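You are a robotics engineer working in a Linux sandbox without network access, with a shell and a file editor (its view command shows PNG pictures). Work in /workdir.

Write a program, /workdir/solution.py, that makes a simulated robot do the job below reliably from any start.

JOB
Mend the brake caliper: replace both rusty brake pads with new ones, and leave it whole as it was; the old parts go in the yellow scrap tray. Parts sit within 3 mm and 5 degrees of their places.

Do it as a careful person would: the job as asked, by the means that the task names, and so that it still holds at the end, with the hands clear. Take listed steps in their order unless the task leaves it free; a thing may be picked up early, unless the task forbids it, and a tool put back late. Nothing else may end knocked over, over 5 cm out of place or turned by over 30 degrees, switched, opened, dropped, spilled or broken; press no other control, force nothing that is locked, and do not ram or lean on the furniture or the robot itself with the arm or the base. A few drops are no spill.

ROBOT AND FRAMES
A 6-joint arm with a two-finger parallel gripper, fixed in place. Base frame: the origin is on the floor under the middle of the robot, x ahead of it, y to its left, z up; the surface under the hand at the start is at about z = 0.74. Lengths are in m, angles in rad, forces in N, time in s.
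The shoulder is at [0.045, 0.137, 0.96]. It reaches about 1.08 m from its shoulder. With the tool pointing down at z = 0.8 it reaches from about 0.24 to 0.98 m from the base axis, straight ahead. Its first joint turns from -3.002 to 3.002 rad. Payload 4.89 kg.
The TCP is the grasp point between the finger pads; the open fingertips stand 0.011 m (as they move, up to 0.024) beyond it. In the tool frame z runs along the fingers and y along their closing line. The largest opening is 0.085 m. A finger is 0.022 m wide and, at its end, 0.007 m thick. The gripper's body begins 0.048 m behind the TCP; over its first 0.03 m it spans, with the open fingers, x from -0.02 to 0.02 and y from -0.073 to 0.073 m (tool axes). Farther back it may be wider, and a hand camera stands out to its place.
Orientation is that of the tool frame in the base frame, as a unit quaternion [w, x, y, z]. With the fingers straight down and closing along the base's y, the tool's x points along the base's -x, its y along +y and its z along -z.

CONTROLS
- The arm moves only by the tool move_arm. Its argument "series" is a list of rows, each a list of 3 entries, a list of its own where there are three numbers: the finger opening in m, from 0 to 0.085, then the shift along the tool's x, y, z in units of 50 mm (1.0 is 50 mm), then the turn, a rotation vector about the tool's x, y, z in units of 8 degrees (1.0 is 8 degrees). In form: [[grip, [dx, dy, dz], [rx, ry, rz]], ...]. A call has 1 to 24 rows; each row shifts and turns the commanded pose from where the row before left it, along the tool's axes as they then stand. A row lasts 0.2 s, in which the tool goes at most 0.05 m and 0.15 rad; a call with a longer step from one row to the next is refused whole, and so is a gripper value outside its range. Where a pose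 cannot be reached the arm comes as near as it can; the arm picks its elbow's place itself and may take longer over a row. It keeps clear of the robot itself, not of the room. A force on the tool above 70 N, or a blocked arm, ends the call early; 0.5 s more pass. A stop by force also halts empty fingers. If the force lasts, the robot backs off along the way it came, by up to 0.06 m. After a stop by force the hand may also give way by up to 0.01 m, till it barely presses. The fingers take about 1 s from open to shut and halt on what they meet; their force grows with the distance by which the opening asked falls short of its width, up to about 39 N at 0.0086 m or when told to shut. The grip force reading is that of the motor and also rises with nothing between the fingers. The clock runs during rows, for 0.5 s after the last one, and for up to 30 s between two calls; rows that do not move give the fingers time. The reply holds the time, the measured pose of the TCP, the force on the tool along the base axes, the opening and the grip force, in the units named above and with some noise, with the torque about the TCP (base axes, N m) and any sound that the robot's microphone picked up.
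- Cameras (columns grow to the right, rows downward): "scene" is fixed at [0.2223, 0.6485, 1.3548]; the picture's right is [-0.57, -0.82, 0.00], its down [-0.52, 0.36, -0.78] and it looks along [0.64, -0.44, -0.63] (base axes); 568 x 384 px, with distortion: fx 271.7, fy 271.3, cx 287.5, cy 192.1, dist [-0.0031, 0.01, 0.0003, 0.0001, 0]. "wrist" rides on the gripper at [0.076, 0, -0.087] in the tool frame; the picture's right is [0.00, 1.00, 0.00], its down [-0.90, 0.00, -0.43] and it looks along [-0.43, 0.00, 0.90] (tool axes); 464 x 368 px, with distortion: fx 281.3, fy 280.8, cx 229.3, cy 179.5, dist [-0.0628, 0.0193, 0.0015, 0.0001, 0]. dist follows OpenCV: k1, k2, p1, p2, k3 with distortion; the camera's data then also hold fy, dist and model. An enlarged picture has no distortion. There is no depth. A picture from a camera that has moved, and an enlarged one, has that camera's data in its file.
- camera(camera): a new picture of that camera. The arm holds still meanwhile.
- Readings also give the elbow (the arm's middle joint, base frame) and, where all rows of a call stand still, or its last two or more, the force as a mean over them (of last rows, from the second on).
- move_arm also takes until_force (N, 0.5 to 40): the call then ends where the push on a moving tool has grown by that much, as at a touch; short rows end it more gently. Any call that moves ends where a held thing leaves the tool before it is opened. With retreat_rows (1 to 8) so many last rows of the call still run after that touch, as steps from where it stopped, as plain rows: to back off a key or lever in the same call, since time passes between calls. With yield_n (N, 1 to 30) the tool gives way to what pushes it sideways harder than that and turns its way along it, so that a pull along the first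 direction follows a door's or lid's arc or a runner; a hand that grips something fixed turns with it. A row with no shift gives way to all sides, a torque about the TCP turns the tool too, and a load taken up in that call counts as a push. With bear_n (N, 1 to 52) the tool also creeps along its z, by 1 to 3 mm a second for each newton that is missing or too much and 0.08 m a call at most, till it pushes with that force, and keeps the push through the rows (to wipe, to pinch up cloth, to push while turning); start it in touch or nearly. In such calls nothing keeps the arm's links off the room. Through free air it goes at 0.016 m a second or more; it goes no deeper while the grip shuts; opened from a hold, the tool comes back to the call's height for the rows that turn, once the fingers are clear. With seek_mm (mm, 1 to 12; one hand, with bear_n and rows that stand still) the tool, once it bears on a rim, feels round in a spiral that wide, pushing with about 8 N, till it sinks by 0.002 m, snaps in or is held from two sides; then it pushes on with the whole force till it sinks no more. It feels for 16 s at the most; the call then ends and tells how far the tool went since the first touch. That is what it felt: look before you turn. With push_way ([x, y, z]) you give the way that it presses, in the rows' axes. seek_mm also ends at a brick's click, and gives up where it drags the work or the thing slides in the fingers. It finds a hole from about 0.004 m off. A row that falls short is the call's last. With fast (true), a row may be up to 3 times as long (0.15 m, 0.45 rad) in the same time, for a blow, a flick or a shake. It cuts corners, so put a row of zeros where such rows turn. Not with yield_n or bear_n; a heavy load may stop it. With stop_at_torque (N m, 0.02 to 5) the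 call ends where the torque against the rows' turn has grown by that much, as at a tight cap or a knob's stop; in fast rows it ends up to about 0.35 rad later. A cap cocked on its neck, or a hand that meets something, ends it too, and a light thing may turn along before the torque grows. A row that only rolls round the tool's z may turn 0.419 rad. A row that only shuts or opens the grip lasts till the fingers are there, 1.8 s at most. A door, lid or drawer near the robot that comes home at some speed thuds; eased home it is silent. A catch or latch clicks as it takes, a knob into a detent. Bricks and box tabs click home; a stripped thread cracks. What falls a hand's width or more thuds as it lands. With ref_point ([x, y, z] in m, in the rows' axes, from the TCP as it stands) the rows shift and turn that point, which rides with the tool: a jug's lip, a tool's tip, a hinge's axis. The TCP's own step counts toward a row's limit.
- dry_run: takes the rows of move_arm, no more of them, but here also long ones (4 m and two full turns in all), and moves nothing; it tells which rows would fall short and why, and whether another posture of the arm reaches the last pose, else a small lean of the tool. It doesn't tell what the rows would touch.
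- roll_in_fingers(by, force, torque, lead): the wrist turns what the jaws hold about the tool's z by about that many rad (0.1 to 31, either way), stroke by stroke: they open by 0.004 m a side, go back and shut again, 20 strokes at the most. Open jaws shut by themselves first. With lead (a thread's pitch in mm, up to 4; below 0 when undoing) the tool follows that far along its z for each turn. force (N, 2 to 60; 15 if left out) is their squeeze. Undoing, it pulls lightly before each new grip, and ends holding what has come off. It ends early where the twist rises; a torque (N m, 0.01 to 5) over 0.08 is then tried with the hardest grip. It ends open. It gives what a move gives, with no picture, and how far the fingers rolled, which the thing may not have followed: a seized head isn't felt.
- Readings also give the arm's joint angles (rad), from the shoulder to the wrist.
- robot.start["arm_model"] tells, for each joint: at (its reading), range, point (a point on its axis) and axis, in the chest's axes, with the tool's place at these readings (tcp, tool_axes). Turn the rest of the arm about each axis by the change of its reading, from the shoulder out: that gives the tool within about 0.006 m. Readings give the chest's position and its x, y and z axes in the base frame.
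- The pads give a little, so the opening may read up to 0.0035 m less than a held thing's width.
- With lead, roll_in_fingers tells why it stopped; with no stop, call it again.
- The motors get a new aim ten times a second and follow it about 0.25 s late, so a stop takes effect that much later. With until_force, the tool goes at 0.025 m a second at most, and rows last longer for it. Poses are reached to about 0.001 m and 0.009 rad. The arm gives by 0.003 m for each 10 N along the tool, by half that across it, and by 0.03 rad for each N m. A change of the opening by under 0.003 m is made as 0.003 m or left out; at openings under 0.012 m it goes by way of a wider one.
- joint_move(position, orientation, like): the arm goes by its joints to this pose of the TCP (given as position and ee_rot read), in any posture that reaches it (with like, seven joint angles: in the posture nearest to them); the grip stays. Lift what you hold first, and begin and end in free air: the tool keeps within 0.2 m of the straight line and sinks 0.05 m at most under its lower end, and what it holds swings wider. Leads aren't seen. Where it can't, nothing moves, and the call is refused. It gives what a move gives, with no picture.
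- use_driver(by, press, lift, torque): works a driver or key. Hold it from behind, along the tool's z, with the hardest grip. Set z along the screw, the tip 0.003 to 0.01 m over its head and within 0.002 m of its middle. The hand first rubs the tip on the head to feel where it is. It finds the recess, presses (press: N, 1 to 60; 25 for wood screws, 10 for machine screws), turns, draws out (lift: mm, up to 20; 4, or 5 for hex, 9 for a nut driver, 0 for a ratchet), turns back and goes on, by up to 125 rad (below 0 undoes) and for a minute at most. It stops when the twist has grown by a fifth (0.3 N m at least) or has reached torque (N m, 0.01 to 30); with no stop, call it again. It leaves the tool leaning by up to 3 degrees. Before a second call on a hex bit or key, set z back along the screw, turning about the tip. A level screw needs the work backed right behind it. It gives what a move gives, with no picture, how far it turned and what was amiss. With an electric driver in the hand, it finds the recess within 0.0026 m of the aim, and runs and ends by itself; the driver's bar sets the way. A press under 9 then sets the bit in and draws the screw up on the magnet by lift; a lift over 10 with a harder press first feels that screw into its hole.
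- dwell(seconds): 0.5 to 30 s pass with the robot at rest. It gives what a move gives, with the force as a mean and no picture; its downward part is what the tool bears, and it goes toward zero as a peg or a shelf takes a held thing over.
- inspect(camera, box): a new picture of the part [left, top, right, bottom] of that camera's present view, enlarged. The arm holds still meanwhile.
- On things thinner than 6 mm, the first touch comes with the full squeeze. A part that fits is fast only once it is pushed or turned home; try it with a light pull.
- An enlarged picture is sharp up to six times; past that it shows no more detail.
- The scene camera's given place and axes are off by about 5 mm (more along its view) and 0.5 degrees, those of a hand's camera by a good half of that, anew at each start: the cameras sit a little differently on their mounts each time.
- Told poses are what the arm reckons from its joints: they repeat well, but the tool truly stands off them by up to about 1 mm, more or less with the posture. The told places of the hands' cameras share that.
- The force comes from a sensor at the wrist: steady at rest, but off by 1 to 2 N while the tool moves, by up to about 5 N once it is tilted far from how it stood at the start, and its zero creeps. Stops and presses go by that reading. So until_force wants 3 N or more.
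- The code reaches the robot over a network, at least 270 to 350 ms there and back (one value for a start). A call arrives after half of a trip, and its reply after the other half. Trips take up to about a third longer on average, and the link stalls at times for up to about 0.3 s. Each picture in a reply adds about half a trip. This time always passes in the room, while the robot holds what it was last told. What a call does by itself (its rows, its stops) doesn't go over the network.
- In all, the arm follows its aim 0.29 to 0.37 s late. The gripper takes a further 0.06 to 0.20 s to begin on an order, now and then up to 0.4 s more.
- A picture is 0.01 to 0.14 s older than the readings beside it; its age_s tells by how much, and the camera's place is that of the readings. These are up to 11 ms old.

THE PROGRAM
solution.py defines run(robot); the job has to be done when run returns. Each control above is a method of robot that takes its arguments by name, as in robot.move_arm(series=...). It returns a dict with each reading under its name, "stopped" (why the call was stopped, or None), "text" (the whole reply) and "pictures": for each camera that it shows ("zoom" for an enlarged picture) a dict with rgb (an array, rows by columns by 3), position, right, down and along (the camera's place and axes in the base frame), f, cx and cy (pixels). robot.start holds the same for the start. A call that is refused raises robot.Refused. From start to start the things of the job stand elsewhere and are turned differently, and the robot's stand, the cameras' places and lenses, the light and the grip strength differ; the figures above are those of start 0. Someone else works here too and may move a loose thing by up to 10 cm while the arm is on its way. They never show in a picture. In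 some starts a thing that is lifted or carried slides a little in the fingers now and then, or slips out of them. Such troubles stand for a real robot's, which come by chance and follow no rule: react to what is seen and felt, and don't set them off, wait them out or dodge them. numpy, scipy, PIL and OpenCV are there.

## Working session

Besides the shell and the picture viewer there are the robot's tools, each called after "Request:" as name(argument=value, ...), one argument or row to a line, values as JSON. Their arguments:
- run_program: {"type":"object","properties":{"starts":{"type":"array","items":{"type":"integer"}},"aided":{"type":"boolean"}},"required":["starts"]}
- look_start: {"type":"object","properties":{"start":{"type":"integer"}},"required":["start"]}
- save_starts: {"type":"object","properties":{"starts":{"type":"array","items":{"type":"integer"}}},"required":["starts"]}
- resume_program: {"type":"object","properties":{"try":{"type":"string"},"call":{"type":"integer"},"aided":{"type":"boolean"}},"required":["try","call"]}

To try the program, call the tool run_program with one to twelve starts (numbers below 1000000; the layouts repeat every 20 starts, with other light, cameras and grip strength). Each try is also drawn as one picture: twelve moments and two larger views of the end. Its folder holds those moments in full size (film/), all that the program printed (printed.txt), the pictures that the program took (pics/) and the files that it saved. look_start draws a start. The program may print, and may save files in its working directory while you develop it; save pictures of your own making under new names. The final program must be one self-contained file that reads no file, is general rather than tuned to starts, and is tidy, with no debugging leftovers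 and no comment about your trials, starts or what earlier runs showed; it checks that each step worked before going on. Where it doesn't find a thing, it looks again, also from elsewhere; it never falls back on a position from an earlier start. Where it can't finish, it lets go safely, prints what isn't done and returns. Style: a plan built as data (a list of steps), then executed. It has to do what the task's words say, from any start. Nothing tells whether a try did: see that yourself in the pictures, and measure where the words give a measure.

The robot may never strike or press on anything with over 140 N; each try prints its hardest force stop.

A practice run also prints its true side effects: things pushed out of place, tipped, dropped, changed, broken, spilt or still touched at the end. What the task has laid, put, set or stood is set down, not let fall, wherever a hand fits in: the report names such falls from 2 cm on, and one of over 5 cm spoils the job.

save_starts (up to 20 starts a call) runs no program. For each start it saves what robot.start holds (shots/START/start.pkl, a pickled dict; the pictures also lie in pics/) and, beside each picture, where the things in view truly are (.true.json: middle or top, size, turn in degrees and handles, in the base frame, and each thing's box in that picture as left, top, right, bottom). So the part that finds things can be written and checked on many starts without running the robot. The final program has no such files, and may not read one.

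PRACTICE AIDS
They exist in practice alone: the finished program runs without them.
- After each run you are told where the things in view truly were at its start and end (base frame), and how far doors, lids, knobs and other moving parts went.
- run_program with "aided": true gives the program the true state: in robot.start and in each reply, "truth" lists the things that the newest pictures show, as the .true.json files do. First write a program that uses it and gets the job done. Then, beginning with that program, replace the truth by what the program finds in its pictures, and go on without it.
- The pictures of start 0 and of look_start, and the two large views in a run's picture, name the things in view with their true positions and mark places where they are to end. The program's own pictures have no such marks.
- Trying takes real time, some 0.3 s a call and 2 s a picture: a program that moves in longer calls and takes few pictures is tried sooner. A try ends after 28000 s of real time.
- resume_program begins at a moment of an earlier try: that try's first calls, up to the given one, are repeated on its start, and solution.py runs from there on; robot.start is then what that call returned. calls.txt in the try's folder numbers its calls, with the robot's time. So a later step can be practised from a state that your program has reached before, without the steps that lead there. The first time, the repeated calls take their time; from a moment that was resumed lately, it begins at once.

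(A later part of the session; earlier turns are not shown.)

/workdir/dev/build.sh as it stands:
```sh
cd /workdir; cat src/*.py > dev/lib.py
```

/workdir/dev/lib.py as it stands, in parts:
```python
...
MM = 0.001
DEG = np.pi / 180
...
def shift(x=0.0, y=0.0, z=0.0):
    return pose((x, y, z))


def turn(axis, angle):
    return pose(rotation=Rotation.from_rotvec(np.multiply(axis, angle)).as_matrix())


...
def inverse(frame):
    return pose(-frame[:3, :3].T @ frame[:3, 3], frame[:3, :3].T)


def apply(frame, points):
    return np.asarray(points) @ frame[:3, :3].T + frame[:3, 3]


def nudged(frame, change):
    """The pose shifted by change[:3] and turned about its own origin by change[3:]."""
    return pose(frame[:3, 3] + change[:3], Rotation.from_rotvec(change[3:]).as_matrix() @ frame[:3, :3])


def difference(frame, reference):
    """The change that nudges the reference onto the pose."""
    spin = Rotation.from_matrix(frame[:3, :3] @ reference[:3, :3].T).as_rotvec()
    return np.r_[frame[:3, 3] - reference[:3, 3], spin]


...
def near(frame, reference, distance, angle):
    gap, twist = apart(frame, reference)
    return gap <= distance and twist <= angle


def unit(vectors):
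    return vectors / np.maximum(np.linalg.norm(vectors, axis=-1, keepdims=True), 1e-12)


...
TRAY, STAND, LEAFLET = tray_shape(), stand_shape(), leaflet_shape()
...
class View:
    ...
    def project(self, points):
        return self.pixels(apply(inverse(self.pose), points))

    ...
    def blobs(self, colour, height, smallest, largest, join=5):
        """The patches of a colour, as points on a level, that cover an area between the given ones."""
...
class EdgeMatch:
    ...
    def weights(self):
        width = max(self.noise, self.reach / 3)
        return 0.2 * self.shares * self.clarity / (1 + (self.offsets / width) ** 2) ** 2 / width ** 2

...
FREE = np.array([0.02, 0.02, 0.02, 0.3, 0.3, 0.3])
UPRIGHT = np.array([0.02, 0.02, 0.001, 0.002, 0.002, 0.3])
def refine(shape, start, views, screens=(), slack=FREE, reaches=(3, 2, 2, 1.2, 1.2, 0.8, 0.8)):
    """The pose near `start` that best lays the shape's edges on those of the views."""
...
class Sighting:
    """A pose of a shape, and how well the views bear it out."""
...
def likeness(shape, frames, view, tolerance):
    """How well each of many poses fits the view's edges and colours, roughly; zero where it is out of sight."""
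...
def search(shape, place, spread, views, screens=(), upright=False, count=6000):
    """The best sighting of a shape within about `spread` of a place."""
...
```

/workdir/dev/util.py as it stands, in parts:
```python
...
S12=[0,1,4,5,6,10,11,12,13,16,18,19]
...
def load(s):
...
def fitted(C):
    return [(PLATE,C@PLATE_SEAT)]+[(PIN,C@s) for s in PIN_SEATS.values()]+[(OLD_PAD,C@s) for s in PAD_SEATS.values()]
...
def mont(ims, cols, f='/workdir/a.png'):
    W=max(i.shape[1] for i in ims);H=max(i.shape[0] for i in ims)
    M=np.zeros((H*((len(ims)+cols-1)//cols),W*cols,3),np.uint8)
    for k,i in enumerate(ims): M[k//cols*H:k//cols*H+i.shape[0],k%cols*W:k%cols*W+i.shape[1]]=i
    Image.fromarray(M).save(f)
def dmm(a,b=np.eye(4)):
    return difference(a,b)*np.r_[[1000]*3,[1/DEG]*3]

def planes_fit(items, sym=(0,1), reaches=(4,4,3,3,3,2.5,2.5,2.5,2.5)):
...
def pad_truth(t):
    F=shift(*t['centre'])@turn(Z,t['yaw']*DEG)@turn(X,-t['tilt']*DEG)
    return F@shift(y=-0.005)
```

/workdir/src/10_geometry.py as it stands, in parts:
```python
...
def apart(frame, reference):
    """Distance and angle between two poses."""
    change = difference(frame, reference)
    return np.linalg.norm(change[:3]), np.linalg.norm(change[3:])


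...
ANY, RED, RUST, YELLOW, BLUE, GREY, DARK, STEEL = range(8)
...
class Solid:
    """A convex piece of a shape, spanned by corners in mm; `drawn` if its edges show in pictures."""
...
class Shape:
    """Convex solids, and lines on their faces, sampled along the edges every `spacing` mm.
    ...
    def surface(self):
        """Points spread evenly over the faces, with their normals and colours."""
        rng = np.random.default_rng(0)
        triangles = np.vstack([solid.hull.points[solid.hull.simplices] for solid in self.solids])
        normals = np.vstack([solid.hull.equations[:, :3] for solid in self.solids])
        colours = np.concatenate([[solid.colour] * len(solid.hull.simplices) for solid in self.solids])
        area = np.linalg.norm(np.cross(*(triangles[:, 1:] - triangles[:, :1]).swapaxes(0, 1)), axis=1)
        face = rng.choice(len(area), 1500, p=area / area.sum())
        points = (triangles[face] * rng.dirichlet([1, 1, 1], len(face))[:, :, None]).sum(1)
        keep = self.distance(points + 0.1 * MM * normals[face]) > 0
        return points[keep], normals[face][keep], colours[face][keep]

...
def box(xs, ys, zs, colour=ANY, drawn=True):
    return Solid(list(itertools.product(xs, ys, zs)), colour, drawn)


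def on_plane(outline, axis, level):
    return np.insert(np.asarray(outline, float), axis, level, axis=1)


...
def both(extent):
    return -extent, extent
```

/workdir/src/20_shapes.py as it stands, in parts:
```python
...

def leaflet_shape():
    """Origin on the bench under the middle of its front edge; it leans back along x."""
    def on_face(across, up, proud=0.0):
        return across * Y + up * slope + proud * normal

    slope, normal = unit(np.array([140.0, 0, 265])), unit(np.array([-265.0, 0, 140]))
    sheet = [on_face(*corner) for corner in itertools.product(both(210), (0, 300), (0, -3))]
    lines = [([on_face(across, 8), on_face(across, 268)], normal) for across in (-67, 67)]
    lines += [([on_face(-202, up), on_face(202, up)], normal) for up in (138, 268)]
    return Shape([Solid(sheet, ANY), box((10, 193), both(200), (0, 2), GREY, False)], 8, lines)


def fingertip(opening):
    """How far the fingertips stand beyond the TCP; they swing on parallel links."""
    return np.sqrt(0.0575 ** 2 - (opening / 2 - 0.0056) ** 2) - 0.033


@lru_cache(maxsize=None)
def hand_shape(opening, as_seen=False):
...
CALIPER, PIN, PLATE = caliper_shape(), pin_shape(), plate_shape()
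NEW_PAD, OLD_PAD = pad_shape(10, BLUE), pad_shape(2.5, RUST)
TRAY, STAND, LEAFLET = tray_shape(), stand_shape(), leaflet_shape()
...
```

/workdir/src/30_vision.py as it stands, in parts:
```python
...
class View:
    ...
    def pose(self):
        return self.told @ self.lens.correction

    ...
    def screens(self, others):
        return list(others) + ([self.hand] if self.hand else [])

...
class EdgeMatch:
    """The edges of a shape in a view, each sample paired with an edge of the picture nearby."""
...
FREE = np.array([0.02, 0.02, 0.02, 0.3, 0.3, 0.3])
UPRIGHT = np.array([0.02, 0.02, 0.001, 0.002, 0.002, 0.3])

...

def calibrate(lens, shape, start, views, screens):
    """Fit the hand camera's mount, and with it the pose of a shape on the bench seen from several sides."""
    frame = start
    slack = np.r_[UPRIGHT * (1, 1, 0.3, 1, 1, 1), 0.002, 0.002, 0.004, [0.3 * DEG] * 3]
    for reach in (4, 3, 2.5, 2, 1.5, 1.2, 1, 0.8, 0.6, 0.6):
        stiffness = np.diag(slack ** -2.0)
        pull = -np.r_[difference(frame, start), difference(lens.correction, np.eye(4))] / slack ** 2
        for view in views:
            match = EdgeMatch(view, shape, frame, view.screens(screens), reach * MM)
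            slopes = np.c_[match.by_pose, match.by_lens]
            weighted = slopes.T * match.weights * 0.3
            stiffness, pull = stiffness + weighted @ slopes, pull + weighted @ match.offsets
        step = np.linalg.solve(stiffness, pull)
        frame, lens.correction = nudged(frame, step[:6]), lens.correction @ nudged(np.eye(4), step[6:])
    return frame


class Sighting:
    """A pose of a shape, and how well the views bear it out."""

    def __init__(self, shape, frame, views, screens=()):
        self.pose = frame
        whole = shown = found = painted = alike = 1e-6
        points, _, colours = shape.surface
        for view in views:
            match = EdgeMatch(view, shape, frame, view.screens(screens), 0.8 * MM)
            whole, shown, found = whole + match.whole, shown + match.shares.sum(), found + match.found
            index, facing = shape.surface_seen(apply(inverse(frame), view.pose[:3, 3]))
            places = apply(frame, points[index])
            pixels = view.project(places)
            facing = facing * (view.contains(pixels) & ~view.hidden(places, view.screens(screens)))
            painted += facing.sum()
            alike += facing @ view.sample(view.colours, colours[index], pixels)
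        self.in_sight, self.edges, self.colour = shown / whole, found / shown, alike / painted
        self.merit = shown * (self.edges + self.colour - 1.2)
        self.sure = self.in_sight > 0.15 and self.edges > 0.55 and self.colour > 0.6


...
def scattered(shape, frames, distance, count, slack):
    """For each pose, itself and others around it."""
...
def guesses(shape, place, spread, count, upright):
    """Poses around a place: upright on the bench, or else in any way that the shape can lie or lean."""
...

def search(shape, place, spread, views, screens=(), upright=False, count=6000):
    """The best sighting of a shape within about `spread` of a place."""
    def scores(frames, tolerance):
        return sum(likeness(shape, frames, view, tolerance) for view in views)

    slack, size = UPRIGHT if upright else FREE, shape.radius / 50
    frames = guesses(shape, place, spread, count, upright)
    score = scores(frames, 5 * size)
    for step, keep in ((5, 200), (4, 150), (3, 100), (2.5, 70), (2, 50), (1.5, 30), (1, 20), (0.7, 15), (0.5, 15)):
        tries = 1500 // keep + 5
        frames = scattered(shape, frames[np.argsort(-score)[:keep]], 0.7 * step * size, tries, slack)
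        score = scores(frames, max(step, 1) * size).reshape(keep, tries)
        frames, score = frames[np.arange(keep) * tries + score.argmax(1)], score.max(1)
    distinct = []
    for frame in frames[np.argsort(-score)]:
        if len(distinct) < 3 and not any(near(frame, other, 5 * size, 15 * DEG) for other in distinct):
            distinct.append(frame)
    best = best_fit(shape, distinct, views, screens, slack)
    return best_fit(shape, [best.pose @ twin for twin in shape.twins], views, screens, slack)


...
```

View /workdir/a.png

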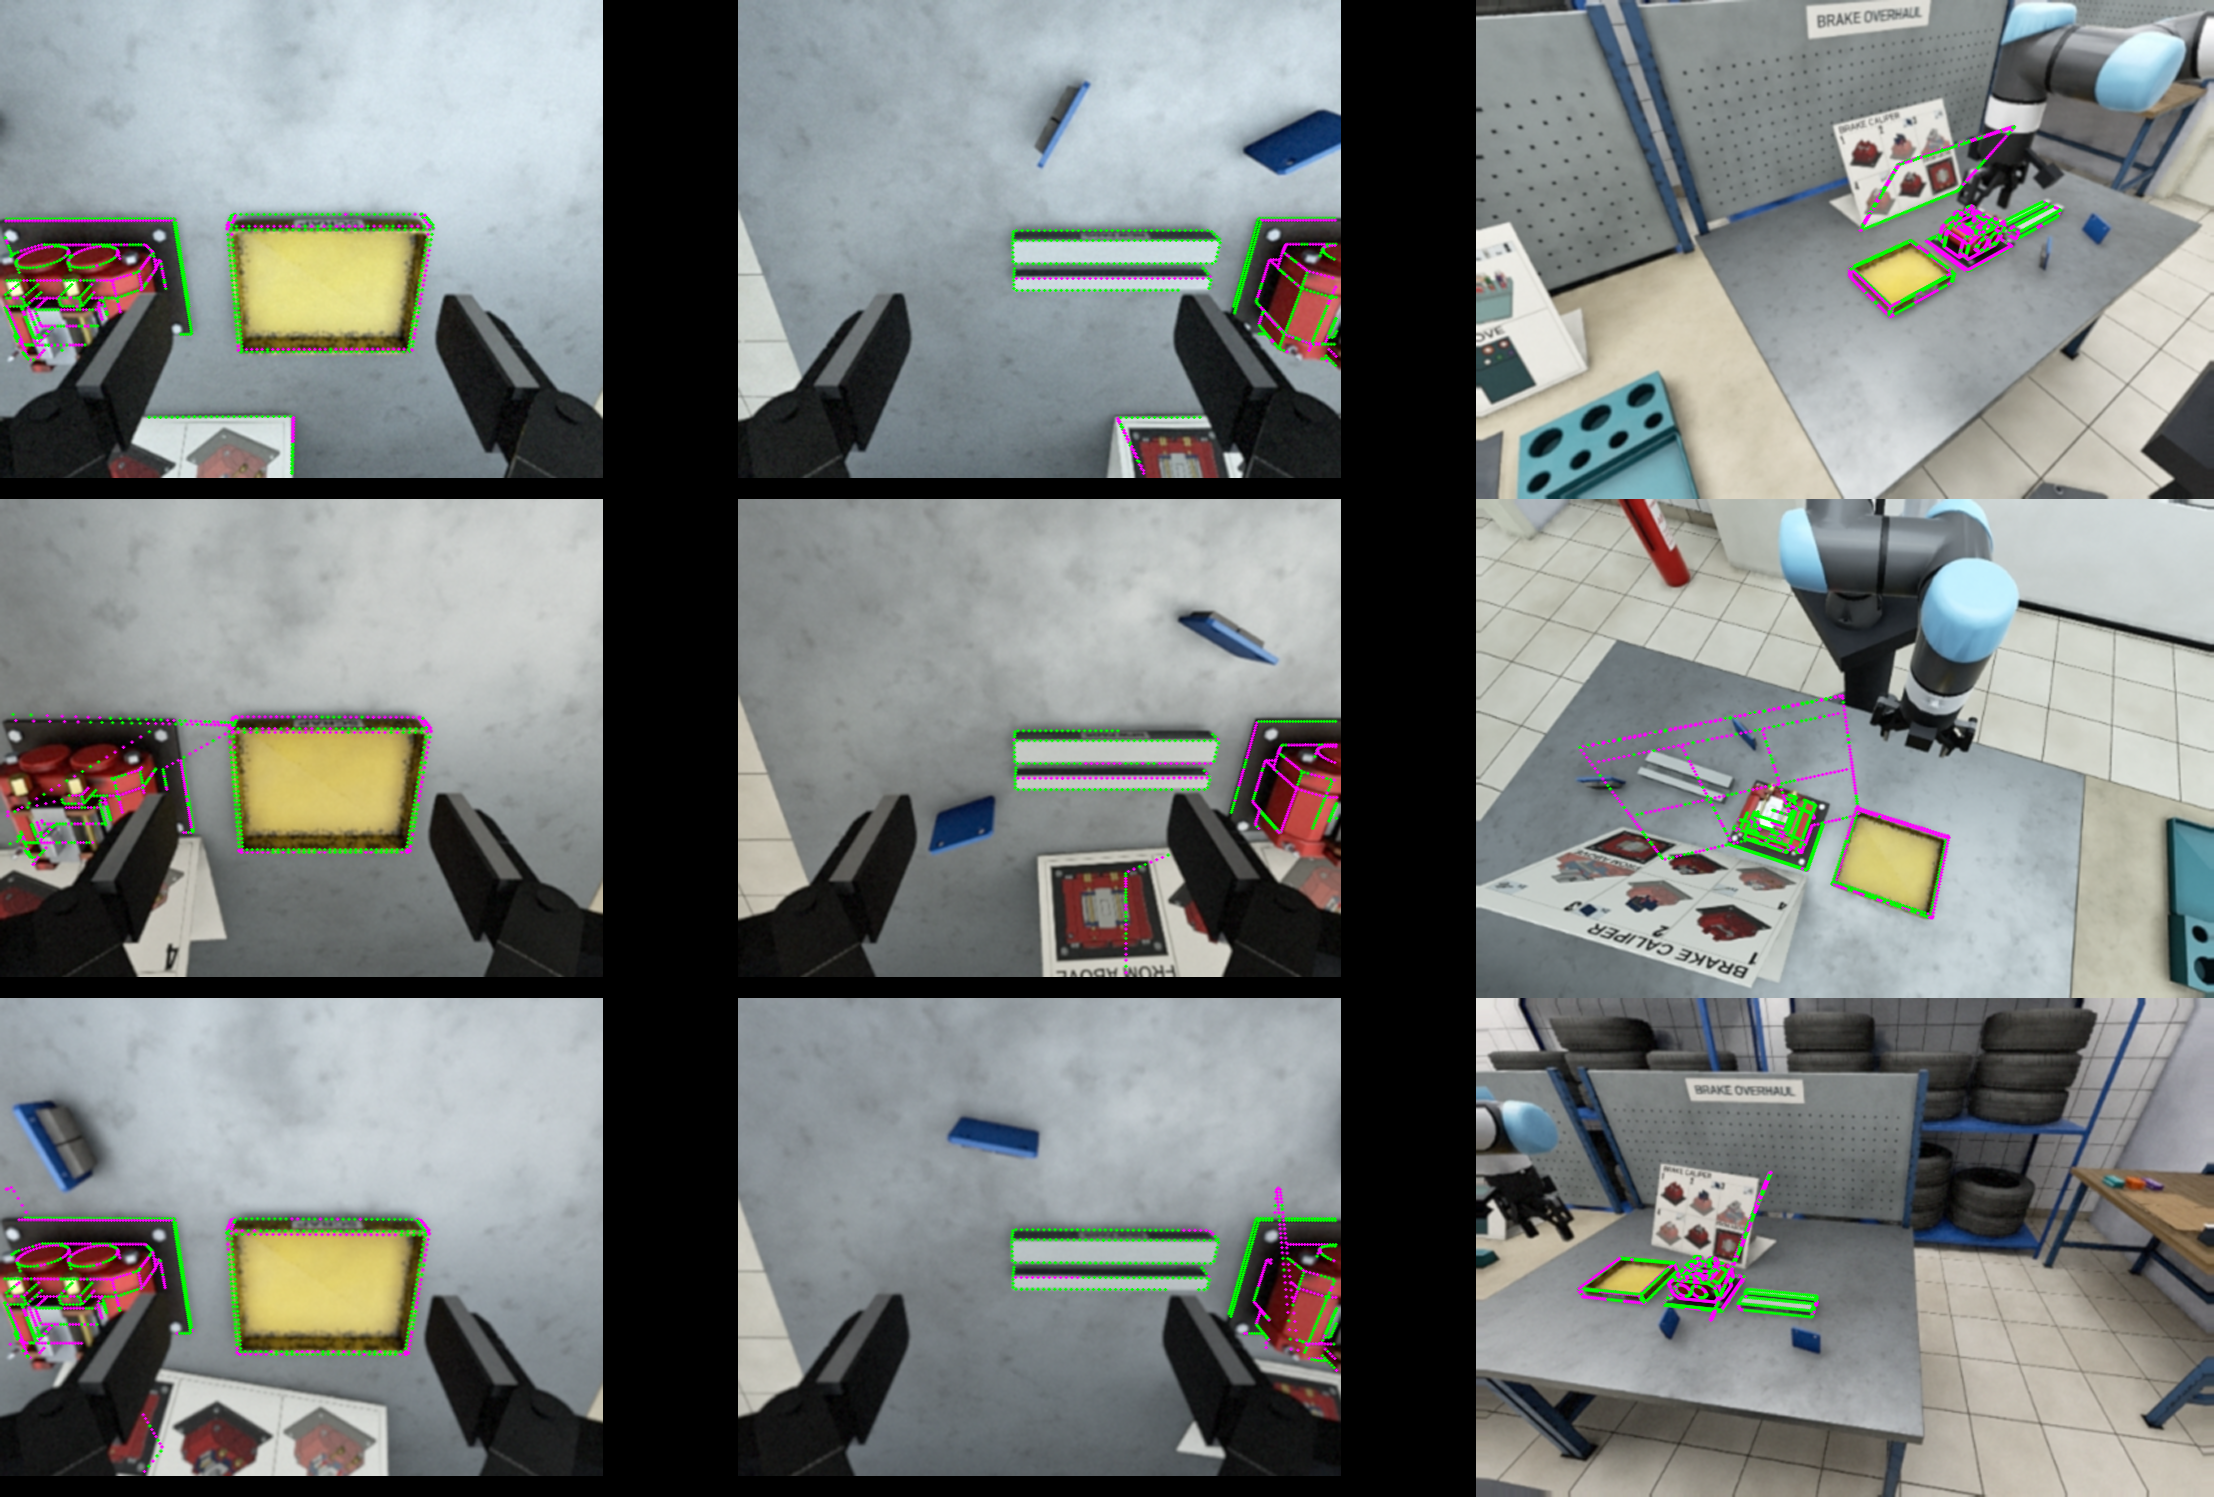

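```bash
cd /workdir/dev; cat > t7.py <<'E'
from util import *
R=pickle.load(open('cal.pkl','rb'))
ims=[]
for s in (0,5,19):
    v,lens,C,T=load(s); lens.correction=R[s][1]
    vs=v['survey']+v['first']+v['scene']
    fr=np.array([C@shift(a,b)@turn(Z,c*DEG) for a in np.arange(.08,.3,.006) for b in np.arange(-.2,.2,.01) for c in range(-20,21,2)])
    sc=sum(likeness(LEAFLET,fr,w,0.006) for w in vs); F=refine(LEAFLET,fr[sc.argmax()],vs[:-1],(),UPRIGHT,(10,8,5,3,3))
    print(s,dmm(inverse(C)@F))
    sl=unit(np.array([140.,0,265])); a,u=np.meshgrid(np.arange(250,-250,-1),np.arange(350,-30,-1))
    P=apply(F,(a[...,None]*Y+u[...,None]*sl)/1000)
    for w in (vs[1],vs[-1]):
        im=np.uint8(cv2.remap(w.image,w.project(P).astype(np.float32),None,cv2.INTER_LINEAR).clip(0,255))
        im[::50,::2]=(0,255,0); im[::2,::50]=(0,255,0); ims.append(im)
mont(ims[::2]+ims[1::2],3)
E
time python t7.py
```

```text
0 [236.27  -8.03   0.03   0.01  -0.     5.32]
5 [215.54  61.95   0.44   0.01  -0.     0.66]
19 [162.54 132.43   0.33  -0.01   0.   -11.96]
real	0m14.869s
user	0m15.750s
sys	0m0.995s
```

View /workdir/a.png

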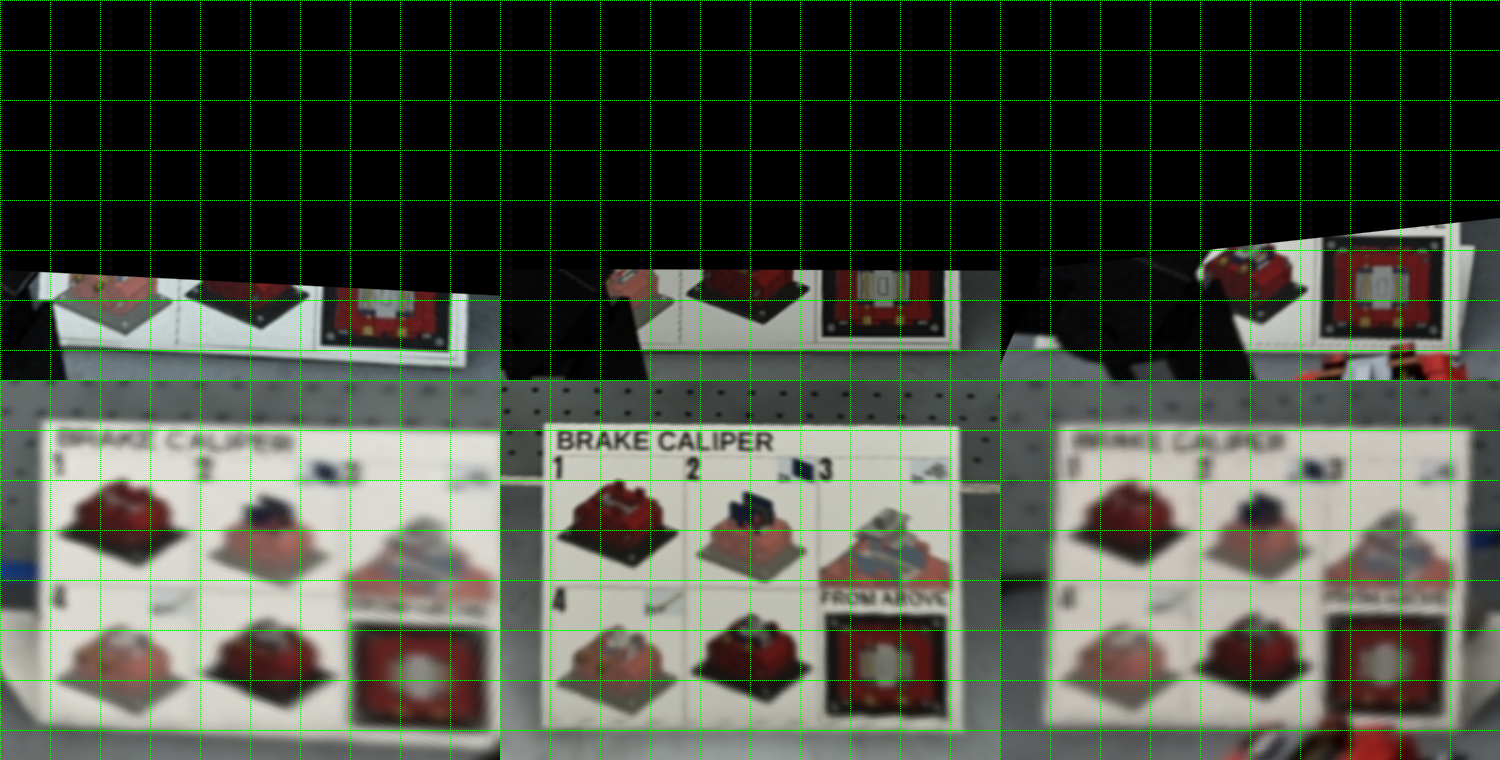

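```bash
cd /workdir; python - <<'E'
s=open('src/20_shapes.py').read()
i=s.index('def leaflet_shape'); j=s.index('def fingertip')
s=s[:i]+'''def leaflet_shape():
    """Origin on the bench under the middle of its front edge; it leans back along x."""
    def on_face(corners):
        return np.array(list(corners)) @ [Y, slope, normal]

    slope, normal = unit(np.array([140.0, 0, 265])), unit(np.array([-265.0, 0, 140]))
    outlines = [[(-71, 12), (-195, 12), (-195, 116), (-71, 116), (-71, 12)]]
    patches = [((-35, 35), (170, 195)), ((-90, -105), (35, 95)), ((-162, -178), (35, 95))]
    for a, b in ((0, 0), (135, 0), (135, 135)):
        outlines.append([(a + 64, b + 60), (a - 13, b + 27), (a - 60, b + 60)])
        patches.append(((a - 30, a + 35), (b + 55, b + 85)))
    solids = [Solid(on_face(itertools.product(both(210), (0, 302), (0, -1)))),
              box((10, 193), both(205), (0, 2), ANY, False)]
    solids += [Solid(on_face(itertools.product(*patch, (0.5, -1.5))), RED, False) for patch in patches]
    return Shape(solids, 8, [(on_face(on_plane(outline, 2, 0.6)), normal) for outline in outlines])


'''+s[j:]
open('src/20_shapes.py','w').write(s)
s=open('src/10_geometry.py').read()
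s=s.replace('''        face = rng.choice(len(area), 1500''','''        area *= colours != ANY
        face = rng.choice(len(area), 1500''').replace("Points spread evenly over the faces,","Points spread evenly over the faces of known colour,")
open('src/10_geometry.py','w').write(s)
E
cd dev; cat > t7.py <<'E'
from util import *
R=pickle.load(open('cal.pkl','rb'))
def rel(x,C):
    d=dmm(inverse(C)@x.pose); return (d[[0,1,2,5]].round().tolist(),round(x.merit),round(float(x.edges),2),round(float(x.colour),2))
for s in S12:
    v,lens,C,T=load(s); lens.correction=R[s][1]; F=R[s][0]
    vs=v['survey']+v['first']; scr=[(CALIPER,F)]
    lf=search(LEAFLET,apply(C,(0.25,0,0)),0.25,vs+v['scene'],scr,True,20000)
    print(s,rel(lf,C))
    scr+=[(STAND,R[s][3])]
    pads=[pad_truth(t) for t in T['new brake pad']]
    for k in (0,2):
        ws=v['pad'][k:k+2]; w=ws[0]
        p=min(w.blobs(BLUE,0.77,0.0001,0.01),key=lambda p:np.linalg.norm(w.project(p)-w.size/2))
        t=time.time(); x=search(NEW_PAD,p,0.02,ws,scr); t=time.time()-t
        P=min(pads,key=lambda P:apart(P,x.pose)[0])
        print('    ',dmm(x.pose,P).round(1),rel(x,C)[1:],'low %.1f'%(apply(x.pose,NEW_PAD.corners)[:,2].min()*1000-740),round(t,1))
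E
export OMP_NUM_THREADS=1; time python t7.py
```

```text
Traceback (most recent call last):
  File "/workdir/dev/t7.py", line 8, in <module>
    lf=search(LEAFLET,apply(C,(0.25,0,0)),0.25,vs+v['scene'],scr,True,20000)
  File "/workdir/dev/lib.py", line 685, in search
    score = scores(frames, 5 * size)
  File "/workdir/dev/lib.py", line 681, in scores
    return sum(likeness(shape, frames, view, tolerance) for view in views)
  File "/workdir/dev/lib.py", line 681, in <genexpr>
    return sum(likeness(shape, frames, view, tolerance) for view in views)
               ~~~~~~~~^^^^^^^^^^^^^^^^^^^^^^^^^^^^^^^^
  File "/workdir/dev/lib.py", line 637, in likeness
    edges, faces = (table[aspect] for table in shape.aspects)
                                               ^^^^^^^^^^^^^
  File "/workdir/dev/lib.py", line 229, in aspects
    faces.append(spread(*self.surface_seen(eye), 30))
                 ~~~~~~^^^^^^^^^^^^^^^^^^^^^^^^^^^^^
  File "/workdir/dev/lib.py", line 221, in spread
    return index[np.searchsorted(np.cumsum(weights), (np.arange(count) + 0.5) / count * weights.sum())]
           ~~~~~^^^^^^^^^^^^^^^^^^^^^^^^^^^^^^^^^^^^^^^^^^^^^^^^^^^^^^^^^^^^^^^^^^^^^^^^^^^^^^^^^^^^^^^
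IndexError: index 0 is out of bounds for axis 0 with size 0

real	0m1.898s
user	0m1.719s
sys	0m0.165s
```

```bash
cd /workdir; python - <<'E'
s=open('src/10_geometry.py').read()
s=s.replace('''            return index[np.searchsorted(np.cumsum(weights), (np.arange(count) + 0.5) / count * weights.sum())]
''','''            shares = (np.arange(count) + 0.5) / count * weights.sum()
            return np.append(index, 0)[np.searchsorted(np.cumsum(weights), shares)]
''')
open('src/10_geometry.py','w').write(s)
E
cd dev; export OMP_NUM_THREADS=1; time python t7.py
```

```text
0 ([219.0, -11.0, 3.0, 4.0], 139, 0.55, 0.86)
     [-0.3 -0.9 -1.1 -0.4  0.2 -0.2] (297, 0.84, 0.97) low -1.4 1.8
     [ 0.8 -1.5 -2.2  0.3 -0.1 -0.4] (246, 0.88, 0.97) low -2.7 1.7
1 ([209.0, 125.0, -2.0, -1.0], -33, 0.63, 0.51)
     [ 0.3 -2.2 -3.2 -0.9 -0.5  0. ] (182, 0.65, 0.92) low -3.9 1.6
     [ 2.6 -1.1 -4.4  1.   0.2 -0.2] (196, 0.78, 0.91) low -4.9 1.6
4 ([205.0, 113.0, 0.0, 9.0], 145, 0.59, 0.85)
     [ 0.6 -0.6 -0.2  0.3  0.  -0.1] (263, 0.8, 0.97) low -0.7 1.1
     [ 0.7  0.2 -0.1 -0.4  0.4  0.3] (260, 0.8, 0.94) low -0.5 1.4
5 ([217.0, 61.0, -0.0, 1.0], 241, 0.7, 0.87)
     [-0.6 -0.6 -0.5 -0.  -0.4  0.4] (250, 0.89, 0.97) low -1.0 1.0
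     [ 0.1 -0.6 -1.4 -0.4  0.   0.3] (294, 0.9, 0.98) low -1.2 1.2
6 ([218.0, 7.0, -4.0, 11.0], 86, 0.52, 0.83)
     [-0.1  0.  -1.6  0.  -0.2  0.1] (269, 0.9, 0.98) low -1.3 1.9
     [ 0.3 -0.2 -1.4 -0.1  0.5 -0.1] (268, 0.81, 0.95) low -1.8 1.6
10 ([99.0, -110.0, 1.0, 5.0], 160, 0.66, 0.79)
     [-0.6  0.7 -1.9  0.4  0.1  0.4] (246, 0.85, 0.98) low -2.4 1.6
     [-0.8  0.5  0.8  0.2  0.5  0.5] (285, 0.79, 0.95) low 0.2 1.6
11 ([162.0, -92.0, 4.0, -15.0], 97, 0.68, 0.67)
     [-0.1  0.4 -1.   0.1  0.1  0.4] (267, 0.82, 0.96) low -1.3 1.3
     [-0.1  0.4 -0.7  0.2 -0.6  0.1] (242, 0.88, 0.96) low -1.1 1.3
12 ([241.0, 3.0, -1.0, 2.0], 110, 0.58, 0.81)
     [ -0.2  -1.1 -14.1  88.7 -88.4   2.7] (204, 0.56, 0.92) low -4.8 2.1
     [-0.8 -0.2 -0.8 -0.1  0.3 -0.3] (255, 0.79, 0.96) low -1.2 1.3
13 ([174.0, 55.0, -1.0, -11.0], 62, 0.55, 0.75)
     [-1.1 -2.   4.1  0.3 -1.3  1.1] (138, 0.55, 0.91) low 3.2 1.6
     [ 2.  -1.3 -7.6 -0.5  0.   0.3] (205, 0.76, 0.95) low -7.4 1.2
16 ([236.0, 131.0, 2.0, -11.0], 177, 0.64, 0.86)
     [   1.3   -1.2  -10.7  103.9 -106.1   13.3] (383, 0.79, 0.93) low -1.5 2.2
     [-0.4 -0.1 -0.  -0.7 -0.3 -0.1] (243, 0.88, 0.96) low -0.5 1.6
18 ([220.0, -16.0, 2.0, -9.0], 40, 0.52, 0.75)
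     [ 0.4 -4.  -3.1 -0.4  0.9 -0.5] (183, 0.63, 0.91) low -3.8 1.7
     [-0.9 -2.6  1.4 -0.8 -0.3 -0.3] (240, 0.79, 0.96) low 0.9 1.6
19 ([165.0, 133.0, -2.0, -13.0], 226, 0.7, 0.86)
     [ 0.7 -0.4 -0.3  0.6 -0.1 -0.5] (273, 0.8, 0.97) low -0.8 1.4
     [-0.  -0.2  0.3 -0.4 -0.7 -0. ] (215, 0.81, 0.95) low -0.3 1.4
real	1m32.913s
user	1m30.737s
sys	0m2.446s
```

```bash
cd /workdir/dev; export OMP_NUM_THREADS=1; cat > t8.py <<'E'
from util import *
R=pickle.load(open('cal.pkl','rb'))
for s in (0,1,13,18,19):
    v,lens,C,T=load(s); lens.correction=R[s][1]; F=R[s][0]
    print(s,dmm(lens.correction), v['first'][0].focal, v['first'][0].centre)
    lens.correction=np.eye(4)
    for w in v['cal']+v['firstzoom']:
        x=search(CALIPER,C[:3,3],0.01,[w],fitted(C),True,500).pose
        if apart(x,C)[1]>1: x=x@turn(Z,np.pi)
        x=refine(CALIPER,x,[w],fitted(C),FREE,(3,3,3,2,2,2,2,1.5,1.5,1,1,1,.7,.7,.5,.5))
        sg=Sighting(CALIPER,x,[w],fitted(x))
        # lens correction that this view implies, given the true caliper pose
        K=inverse(w.told)@C@inverse(x)@w.told
        m=apply(x,(0,0,.06))-apply(C,(0,0,.06))
        print('   ',dmm(K),'mid in cam',-m@w.told[:3,:3]*1000,'dist %.0f'%(1000*np.linalg.norm(apply(C,(0,0,.06))-w.told[:3,3])),round(sg.edges,2), (inverse(C)@w.told)[:3,2])
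E
time python t8.py
```

```text
0 [-2.03 -0.34  4.19 -0.1   0.13 -0.06] [281.3 280.8] [229.3 179.5]
    [-1.96 -2.13  4.5  -0.5   0.29 -0.22] mid in cam [-0.91 -0.28  4.54] dist 217 0.8 [ 0.43 -0.   -0.9 ]
    [-1.91 -4.39  3.5  -0.82  0.28 -0.23] mid in cam [-0.84 -1.13  3.64] dist 234 0.74 [ 0.71 -0.01 -0.7 ]
    [-1.29  1.72  3.89  0.3   0.11 -0.26] mid in cam [-0.93  0.59  3.84] dist 217 0.82 [-0.    0.43 -0.9 ]
    [-1.8  -0.18  4.18 -0.01  0.24 -0.21] mid in cam [-0.81 -0.13  4.17] dist 239 0.84 [ 0.01 -0.   -1.  ]
    [-2.54  1.41  3.58  0.64  0.09 -0.23] mid in cam [-2.25 -0.99  3.47] dist 216 0.84 [-0.   -0.43 -0.9 ]
    [-1.39  2.21  3.63  0.43  0.22 -0.17] mid in cam [ 0.02 -0.43  3.82] dist 353 0.78 [ 0.43 -0.04 -0.9 ]
1 [ 0.55  0.65 -0.57 -0.2  -0.21 -0.04] [281.3 280.8] [229.3 179.5]
    [-2.63  3.52 -1.81 -0.21  1.33 -2.64] mid in cam [ 1.88  4.29 -1.78] dist 216 0.45 [ 0.43 -0.   -0.9 ]
    [172.2   88.93  95.68  -1.01 -60.31  58.47] mid in cam [ -5.49 -10.25  -9.68] dist 232 0.39 [ 0.71  0.   -0.7 ]
    [-1.4   0.4  -6.5  -0.86  0.69 -0.46] mid in cam [ 1.22  3.74 -6.36] dist 217 0.66 [-0.    0.43 -0.9 ]
    [ 2.34  2.96 -2.53  0.08 -0.47 -0.03] mid in cam [ 0.37  2.64 -2.53] dist 239 0.62 [ 0.01  0.   -1.  ]
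    [ -0.53 -12.62  -2.94  -0.48   0.99   0.52] mid in cam [  3.23 -10.81  -2.94] dist 216 0.5 [ 0.   -0.43 -0.9 ]
    [ 1.71  0.32 -8.18 -0.71  0.04  0.08] mid in cam [ 1.9   4.92 -8.82] dist 368 0.77 [ 0.43 -0.01 -0.9 ]
13 [ 0.54  0.24 -4.73 -0.03 -0.03 -0.04] [281.3 280.8] [229.3 179.5]
    [15.23 -3.26 -5.52 -0.03 -3.95  7.66] mid in cam [ 0.57 -4.2  -6.06] dist 213 0.29 [ 0.43  0.   -0.9 ]
    [  0.2    1.88 -10.12   0.17   0.26   0.17] mid in cam [  1.34   1.15 -10.16] dist 230 0.76 [ 0.71  0.   -0.7 ]
    [ 6.65 -9.95 -4.36 -0.3  -1.62  1.25] mid in cam [ 0.5  -8.89 -4.49] dist 213 0.4 [-0.01  0.43 -0.9 ]
    [ 1.03  1.48 -4.59  0.12 -0.22 -0.01] mid in cam [ 0.13  0.96 -4.59] dist 235 0.6 [ 0.01  0.   -1.  ]
    [  6.36 -14.22  -7.1   -1.2   -1.17   0.93] mid in cam [ 1.79 -9.68 -7.24] dist 213 0.42 [-0.   -0.43 -0.9 ]
    [ 0.63 -3.17 -8.86 -0.83  0.18  0.09] mid in cam [ 1.69  2.25 -9.72] dist 369 0.7 [ 0.43  0.04 -0.9 ]
18 [ 0.45 -0.56 -0.37 -0.01  0.02  0.05] [281.3 280.8] [229.3 179.5]
    [ 3.16 -2.23  2.72 -0.24  0.23  0.15] mid in cam [ 4.02 -1.34  2.76] dist 216 0.8 [ 0.43  0.   -0.9 ]
    [ 2.64 -0.66  2.5   0.34  0.21  0.19] mid in cam [ 3.51 -2.04  2.44] dist 232 0.8 [ 0.71  0.01 -0.7 ]
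    [  7.43 -10.59  -2.42  -2.06  -0.31  -1.31] mid in cam [ 6.22 -2.6  -2.4 ] dist 216 0.46 [-0.    0.43 -0.9 ]
    [3.12 0.17 2.6  0.26 0.2  0.1 ] mid in cam [ 3.95 -0.91  2.61] dist 238 0.85 [ 0.01 -0.   -1.  ]
    [2.76 0.58 1.76 0.91 0.09 0.07] mid in cam [ 3.12 -2.84  1.66] dist 216 0.83 [-0.   -0.43 -0.9 ]
    [3.09 2.35 1.02 0.69 0.19 0.11] mid in cam [ 4.2  -2.32  2.27] dist 400 0.75 [ 0.43 -0.03 -0.9 ]
19 [ 0.26 -0.98  0.36  0.1   0.04 -0.15] [281.3 280.8] [229.3 179.5]
    [ 0.6  -3.04  0.6  -0.31  0.12 -0.34] mid in cam [ 1.02 -1.88  0.63] dist 216 0.78 [ 0.43  0.   -0.9 ]
    [ 0.6  -0.62  0.36  0.44  0.07 -0.28] mid in cam [ 0.83 -2.4   0.26] dist 233 0.78 [ 0.71  0.   -0.7 ]
    [-2.06 -1.9   1.24 -0.14  0.67 -0.75] mid in cam [ 0.39 -1.41  1.24] dist 217 0.67 [-0.    0.43 -0.9 ]
    [ 0.53 -1.36  0.07  0.11  0.11 -0.4 ] mid in cam [ 0.98 -1.81  0.07] dist 238 0.83 [ 0.01  0.   -1.  ]
    [-0.41 -0.66 -0.37  0.63  0.06 -0.39] mid in cam [-0.22 -3.04 -0.45] dist 216 0.8 [ 0.   -0.43 -0.9 ]
    [ 0.65 -3.69  0.85 -0.29  0.11 -0.36] mid in cam [ 1.52 -1.89  0.7 ] dist 353 0.75 [ 0.43  0.02 -0.9 ]
real	0m41.256s
user	0m41.094s
sys	0m0.232s
```

```bash
cd /workdir; python - <<'E'
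s=open('src/30_vision.py').read()
i=s.index('def calibrate('); j=s.index('class Sighting')
s=s[:i]+s[j:]
i=s.index('def search(')
s=s[:i]+'''def climb(shape, frames, views, screens, slack):
    """The best sighting that is reached from any of many poses, by ever smaller random steps."""
    def scores(tolerance):
        return sum(likeness(shape, frames, view, tolerance) for view in views)

    size = shape.radius / 50
    score = scores(5 * size)
    for step, keep in ((5, 200), (4, 150), (3, 100), (2.5, 70), (2, 50), (1.5, 30), (1, 20), (0.7, 15), (0.4, 15)):
        tries = 1500 // keep + 5
        frames = scattered(shape, frames[np.argsort(-score)[:keep]], 0.7 * step * size, tries, slack)
        score = scores(step * size).reshape(keep, tries)
        frames, score = frames[np.arange(keep) * tries + score.argmax(1)], score.max(1)
    distinct = []
    for frame in frames[np.argsort(-score)]:
        if len(distinct) < 3 and not any(near(frame, other, 5 * size, 15 * DEG) for other in distinct):
            distinct.append(frame)
    return best_fit(shape, distinct, views, screens, slack)


def best_fit(shape, starts, views, screens=(), slack=FREE):
    fits = (refine(shape, start, views, screens, slack) for start in starts)
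    return max((Sighting(shape, frame, views, screens) for frame in fits), key=lambda sighting: sighting.merit)


def search(shape, place, spread, views, screens=(), upright=False, count=6000):
    """The best sighting of a shape within about `spread` of a place."""
    slack = UPRIGHT if upright else FREE
    best = climb(shape, guesses(shape, place, spread, count, upright), views, screens, slack)
    return best_fit(shape, [best.pose @ twin for twin in shape.twins], views, screens, slack)


def calibrate(lens, shape, start, views, screens):
    """Fit the hand camera's mount, and with it the pose of a shape on the bench seen from several sides."""
    slopes, offsets = [0.02 * np.eye(5)], [np.zeros(5)]
    for view in views:
        seen = climb(shape, scattered(shape, start[None], 6 * MM, 2000, ADRIFT), [view], screens, ADRIFT)
        if seen.sure:
            slopes.append(np.c_[X, Y, -view.pose[:3, :3]])
            offsets.append(apply(seen.pose, shape.middle) - apply(start, shape.middle))
    step = np.linalg.lstsq(np.vstack(slopes), np.concatenate(offsets), rcond=None)[0]
    frame, lens.correction = shift(*step[:2]) @ start, lens.correction @ shift(*step[2:])
    slack = np.r_[UPRIGHT * (1, 1, 0.3, 1, 1, 1), 0.002, 0.002, 0.006, [0.3 * DEG] * 3]
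    for reach in (2, 1.5, 1.5, 1.2, 1, 1, 0.8, 0.8, 0.6, 0.6):
        stiffness = np.diag(slack ** -2.0)
        pull = -np.r_[difference(frame, start), difference(lens.correction, np.eye(4))] / slack ** 2
        for view in views:
            match = EdgeMatch(view, shape, frame, view.screens(screens), reach * MM)
            slopes = np.c_[match.by_pose, match.by_lens]
            weighted = slopes.T * match.weights * 0.3
            stiffness, pull = stiffness + weighted @ slopes, pull + weighted @ match.offsets
        step = np.linalg.solve(stiffness, pull)
        frame, lens.correction = nudged(frame, step[:6]), lens.correction @ nudged(np.eye(4), step[6:])
    return frame
'''
s=s.replace("UPRIGHT = np.array","ADRIFT = np.array([0.02, 0.02, 0.02, 0.02, 0.02, 0.05])\nUPRIGHT = np.array")
open('src/30_vision.py','w').write(s)
E
cd dev; cat > t7.py <<'E'
from util import *
R=pickle.load(open('cal.pkl','rb'))
for s in S12:
    v,lens,C,T=load(s)
    C0=C@shift(0.003,-0.002)@turn(Z,0.007)
    F=calibrate(lens,CALIPER,C0,[v['cal'][k] for k in (0,2,3,4)],fitted(C0)); R[s]=(F,lens.correction)+R[s][2:]
    print(s,dmm(F,C),dmm(lens.correction))
    scr=[(CALIPER,F),(STAND,R[s][3])]
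    pads=[pad_truth(t) for t in T['new brake pad']]
    for k in (0,2):
        ws=v['pad'][k:k+2]; w=ws[0]
        p=min(w.blobs(BLUE,0.77,0.0001,0.01),key=lambda p:np.linalg.norm(w.project(p)-w.size/2))
        x=search(NEW_PAD,p,0.02,ws,scr)
        P=min(pads,key=lambda P:apart(P,x.pose)[0])
        print('    ',dmm(x.pose,P).round(1),round(x.edges,2),'low %.1f'%(apply(x.pose,NEW_PAD.corners)[:,2].min()*1000-740))
pickle.dump(R,open('cal.pkl','wb'))
E
export OMP_NUM_THREADS=1; time python t7.py
```

```text
0 [ 0.45 -0.84  0.16 -0.04  0.01 -0.18] [-2.09 -0.45  4.04 -0.13  0.12 -0.03]
     [-0.3 -1.  -0.9 -0.4  0.2 -0.3] 0.85 low -1.4
     [ 0.7 -1.6 -2.   0.3 -0.2 -0.5] 0.9 low -2.4
1 [0.4  0.06 0.11 0.02 0.01 0.  ] [ 1.3   2.75 -9.31 -0.33  0.05  0.14]
     [ 0.   0.2 -0.5 -0.3 -0.4 -0.1] 0.8 low -1.2
     [-0.  -0.3  0.1  0.9  0.3 -0.4] 0.88 low -0.2
4 [ 0.46  0.05  0.07  0.02 -0.01  0.2 ] [-0.59 -1.08 -1.36 -0.08 -0.02 -0.13]
     [ 0.3 -1.  -0.2  0.3  0.2 -0.2] 0.8 low -0.7
     [ 0.5 -0.2  0.6 -0.6  0.4  0.2] 0.79 low 0.0
5 [-0.09 -0.65  0.18 -0.01  0.02 -0.01] [-0.69 -1.04  3.63 -0.22 -0.09 -0.02]
     [-0.5 -0.7 -0.9  0.  -0.4  0.3] 0.9 low -1.3
     [ 0.2 -0.7 -1.6 -0.4 -0.1  0.3] 0.88 low -1.3
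6 [ 0.54 -0.09  0.13 -0.01  0.01  0.03] [ 0.35 -0.67  3.55  0.02  0.    0.09]
     [-0.1  0.1 -1.7  0.  -0.2  0.1] 0.9 low -1.3
     [ 0.3 -0.2 -1.4 -0.1  0.5 -0.1] 0.81 low -1.8
10 [-0.74 -0.09  0.15 -0.02 -0.01  0.29] [-2.29 -1.39 -1.69 -0.05  0.24  0.02]
     [-0.5  0.4 -1.5  0.4  0.   0.4] 0.89 low -2.0
     [-0.4  0.3 -0.  -0.3  0.4  0.3] 0.81 low -0.5
11 [-0.6   1.02  0.05 -0.03 -0.02  0.05] [ 1.42 -0.85 -3.09 -0.02  0.14  0.13]
     [-0.3  1.2 -0.4  0.2 -0.2  0.4] 0.78 low -0.9
     [ 0.2  1.1 -2.2  0.2 -0.5  0.1] 0.83 low -2.6
12 [ 0.23  0.33  0.1   0.01 -0.04 -0.06] [ 1.85  2.07 -0.17 -0.14 -0.04 -0.08]
     [  0.1  -0.  -10.2  85.2 -85.2   0.9] 0.82 low -2.2
     [-0.2  0.4  0.1  0.1  0.3 -0.3] 0.82 low -0.4
13 [-0.76  0.28  0.08 -0.02 -0.03  0.18] [  0.88   0.73 -10.49  -0.21   0.28  -0.  ]
     [ 0.2  1.2 -2.4  0.8  1.8  1.1] 0.68 low -3.9
     [-0.2  0.2 -0.2 -0.4  0.7  0.4] 0.85 low -0.2
16 [-1.14 -0.47  0.1   0.    0.    0.17] [-0.95 -0.07 -1.17  0.02 -0.17  0.05]
     [   0.9   -1.5  -11.6  104.  -106.1   13.8] 0.82 low -2.6
     [-0.8 -0.7 -2.  -0.6 -0.2 -0.1] 0.9 low -2.4
18 [ 0.02 -0.65  0.12 -0.02 -0.    0.14] [ 2.54 -1.52  2.53  0.02  0.2   0.11]
     [-0.2  0.1  0.6 -0.2  0.3 -0.4] 0.78 low 0.1
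     [ 0.6 -0.1 -0.4 -0.6 -0.5 -0.3] 0.84 low -0.9
19 [ 0.04 -0.9   0.16 -0.02  0.   -0.29] [-0.2  -1.97  0.2   0.01  0.06 -0.05]
     [ 0.4 -0.8 -1.7  0.6 -0.1 -0.7] 0.8 low -2.3
     [ 0.1 -0.6 -1.5 -0.4 -0.7  0. ] 0.9 low -2.0
real	1m16.725s
user	1m16.329s
sys	0m0.426s
```

```bash
cd /workdir/dev; export OMP_NUM_THREADS=1; cat > t8.py <<'E'
from util import *
R=pickle.load(open('cal.pkl','rb'))
A=[];ci=[];pi=[]
for s in S12:
    v,lens,C,T=load(s); lens.correction=R[s][1]; F=R[s][0]
    th=[(CALIPER,F)]+fitted(F); o=[]
    for k,(sh,fr) in enumerate(th):
        x=refine(sh,fr,v['cal'],th[:k]+th[k+1:],np.array([1,1,1,.01,.01,.01])*.01,(1.5,1.5,1,1,.7,.7)); o.append(dmm(inverse(F)@x,inverse(F)@fr)[:3])
    A.append(o)
    ci+=[(w,CALIPER,F,w.screens(fitted(F)),0) for w in v['cal']]
    for k in (0,2):
        ws=v['pad'][k:k+2]; w=ws[0]
        P=min([pad_truth(t) for t in T['new brake pad']],key=lambda P:np.linalg.norm(w.project(P[:3,3])-w.size/2))
        if abs(P[2,2])>0.9:
            x=refine(NEW_PAD,P,ws,th[:1]); pi+=[(w,NEW_PAD,x,w.screens(th[:1]),0) for w in ws]
print(np.mean(A,0),np.std(A,0))
planes_fit(ci); planes_fit(pi,(0,))
print([(t['name'],t['centre'],t['size'],t['foot_top_z']) for n in T for t in T[n][:1]])
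E
time python t8.py
```

```text
[[-0.03 -0.    0.11]
 [ 0.02 -0.01 -0.29]
 [-0.06  0.01 -0.94]
 [-0.04 -0.09 -1.02]
 [-0.01  0.1  -0.73]
 [ 0.01  0.07 -0.74]] [[0.04 0.02 0.05]
 [0.06 0.07 0.19]
 [0.11 0.07 0.47]
 [0.13 0.06 0.29]
 [0.06 0.08 0.36]
 [0.12 0.11 0.34]]
(-1, 0, 0) -34.3->-34.28; (-1, 0, 0) -27.9->-27.56; (0, -1, 0) -38.7->-38.57; (0, -1, 0) -32.7->-32.85; (0, -1, 0) -15.1->-15.13; (0, -0.99, -0.13) -8.9->-9.01; (0, -0.99, 0.13) 3.4->3.32; (0, -0.92, 0.38) 16.8->16.80; (0, -0.79, 0.61) 30.6->30.79; (0, -0.61, 0.79) 43.7->43.93; (0, -0.38, 0.92) 55.3->55.34; (0, -0.13, 0.99) 64.5->64.10; (0, 0, 1) 74.0->74.64; (0, 0, 1) 74.5->74.24; (0, 0, 1) 95.3->95.01; (0, 0.13, 0.99) 70.8->70.40; (0, 0.38, 0.92) 73.6->73.39; (0, 0.61, 0.79) 72.9->73.01; (0, 0.63, 0.78) 90.6->90.29; (0, 0.66, 0.75) 89.7->90.14; (0, 0.79, 0.61) 68.7->68.88; (0, 0.92, 0.38) 61.2->61.31; (0, 0.99, -0.13) 38.7->38.60; (0, 0.99, 0.13) 50.9->50.73; (0, 1, 0) 32.9->32.89; (0, 1, 0) 38.7->38.57; (0, 1, 0) 68.7->68.62; (0, 1, 0) 70.0->70.71; (0, 1, 0) 90.0->89.89; (0.94, 0, 0.35) 44.5->43.84; (1, 0, 0) 9.8->9.36; (1, 0, 0) 21.3->21.72; (1, 0, 0) 27.9->27.52; (1, 0, 0) 42.9->42.76; (1, 0, 0) 47.0->46.96; (1, 0, 0) 56.2->56.37; (1, 0, 0) 75.0->74.91
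(-1, 0, 0) -1.1->-1.17; (0, -1, 0) -2.5->-2.65; (0, -1, 0) 2.5->2.45; (0, 0, -1) 28.6->27.74; (0, 0, -1) 30.0->30.02; (0, 0, 1) 10.0->9.69; (0, 0, 1) 30.0->30.05; (0, 1, 0) 2.5->2.36; (0, 1, 0) 12.5->12.55; (0.71, 0, -0.71) 45.4->45.18; (0.71, 0, 0.71) 45.4->44.96; (1, 0, 0) 30.8->30.20; (1, 0, 0) 37.5->37.42
[('new brake pad', [0.521, 0.042, 0.769], [0.075, 0.015, 0.06], [0.739, 0.8]), ('anti-rattle plate', [0.68, 0.03, 0.837], [0.062, 0.062, 0.031], [0.821, 0.852]), ('retaining pin', [0.676, 0.054, 0.827], [0.013, 0.015, 0.106], [0.819, 0.835]), ('rusty brake pad', [0.657, 0.03, 0.806], [0.075, 0.008, 0.06], [0.776, 0.836]), ('pad stand', [0.65, -0.21, 0.752], [0.21, 0.06, 0.024], [0.74, 0.764]), ('yellow scrap tray', [0.685, 0.28, 0.755], [0.2, 0.16, 0.03], [0.74, 0.77]), ('brake pad leaflet', [0.931, 0.146, 0.873], [0.42, 0.193, 0.265], [0.74, 1.005])]
real	0m33.308s
user	0m33.098s
sys	0m0.391s
```

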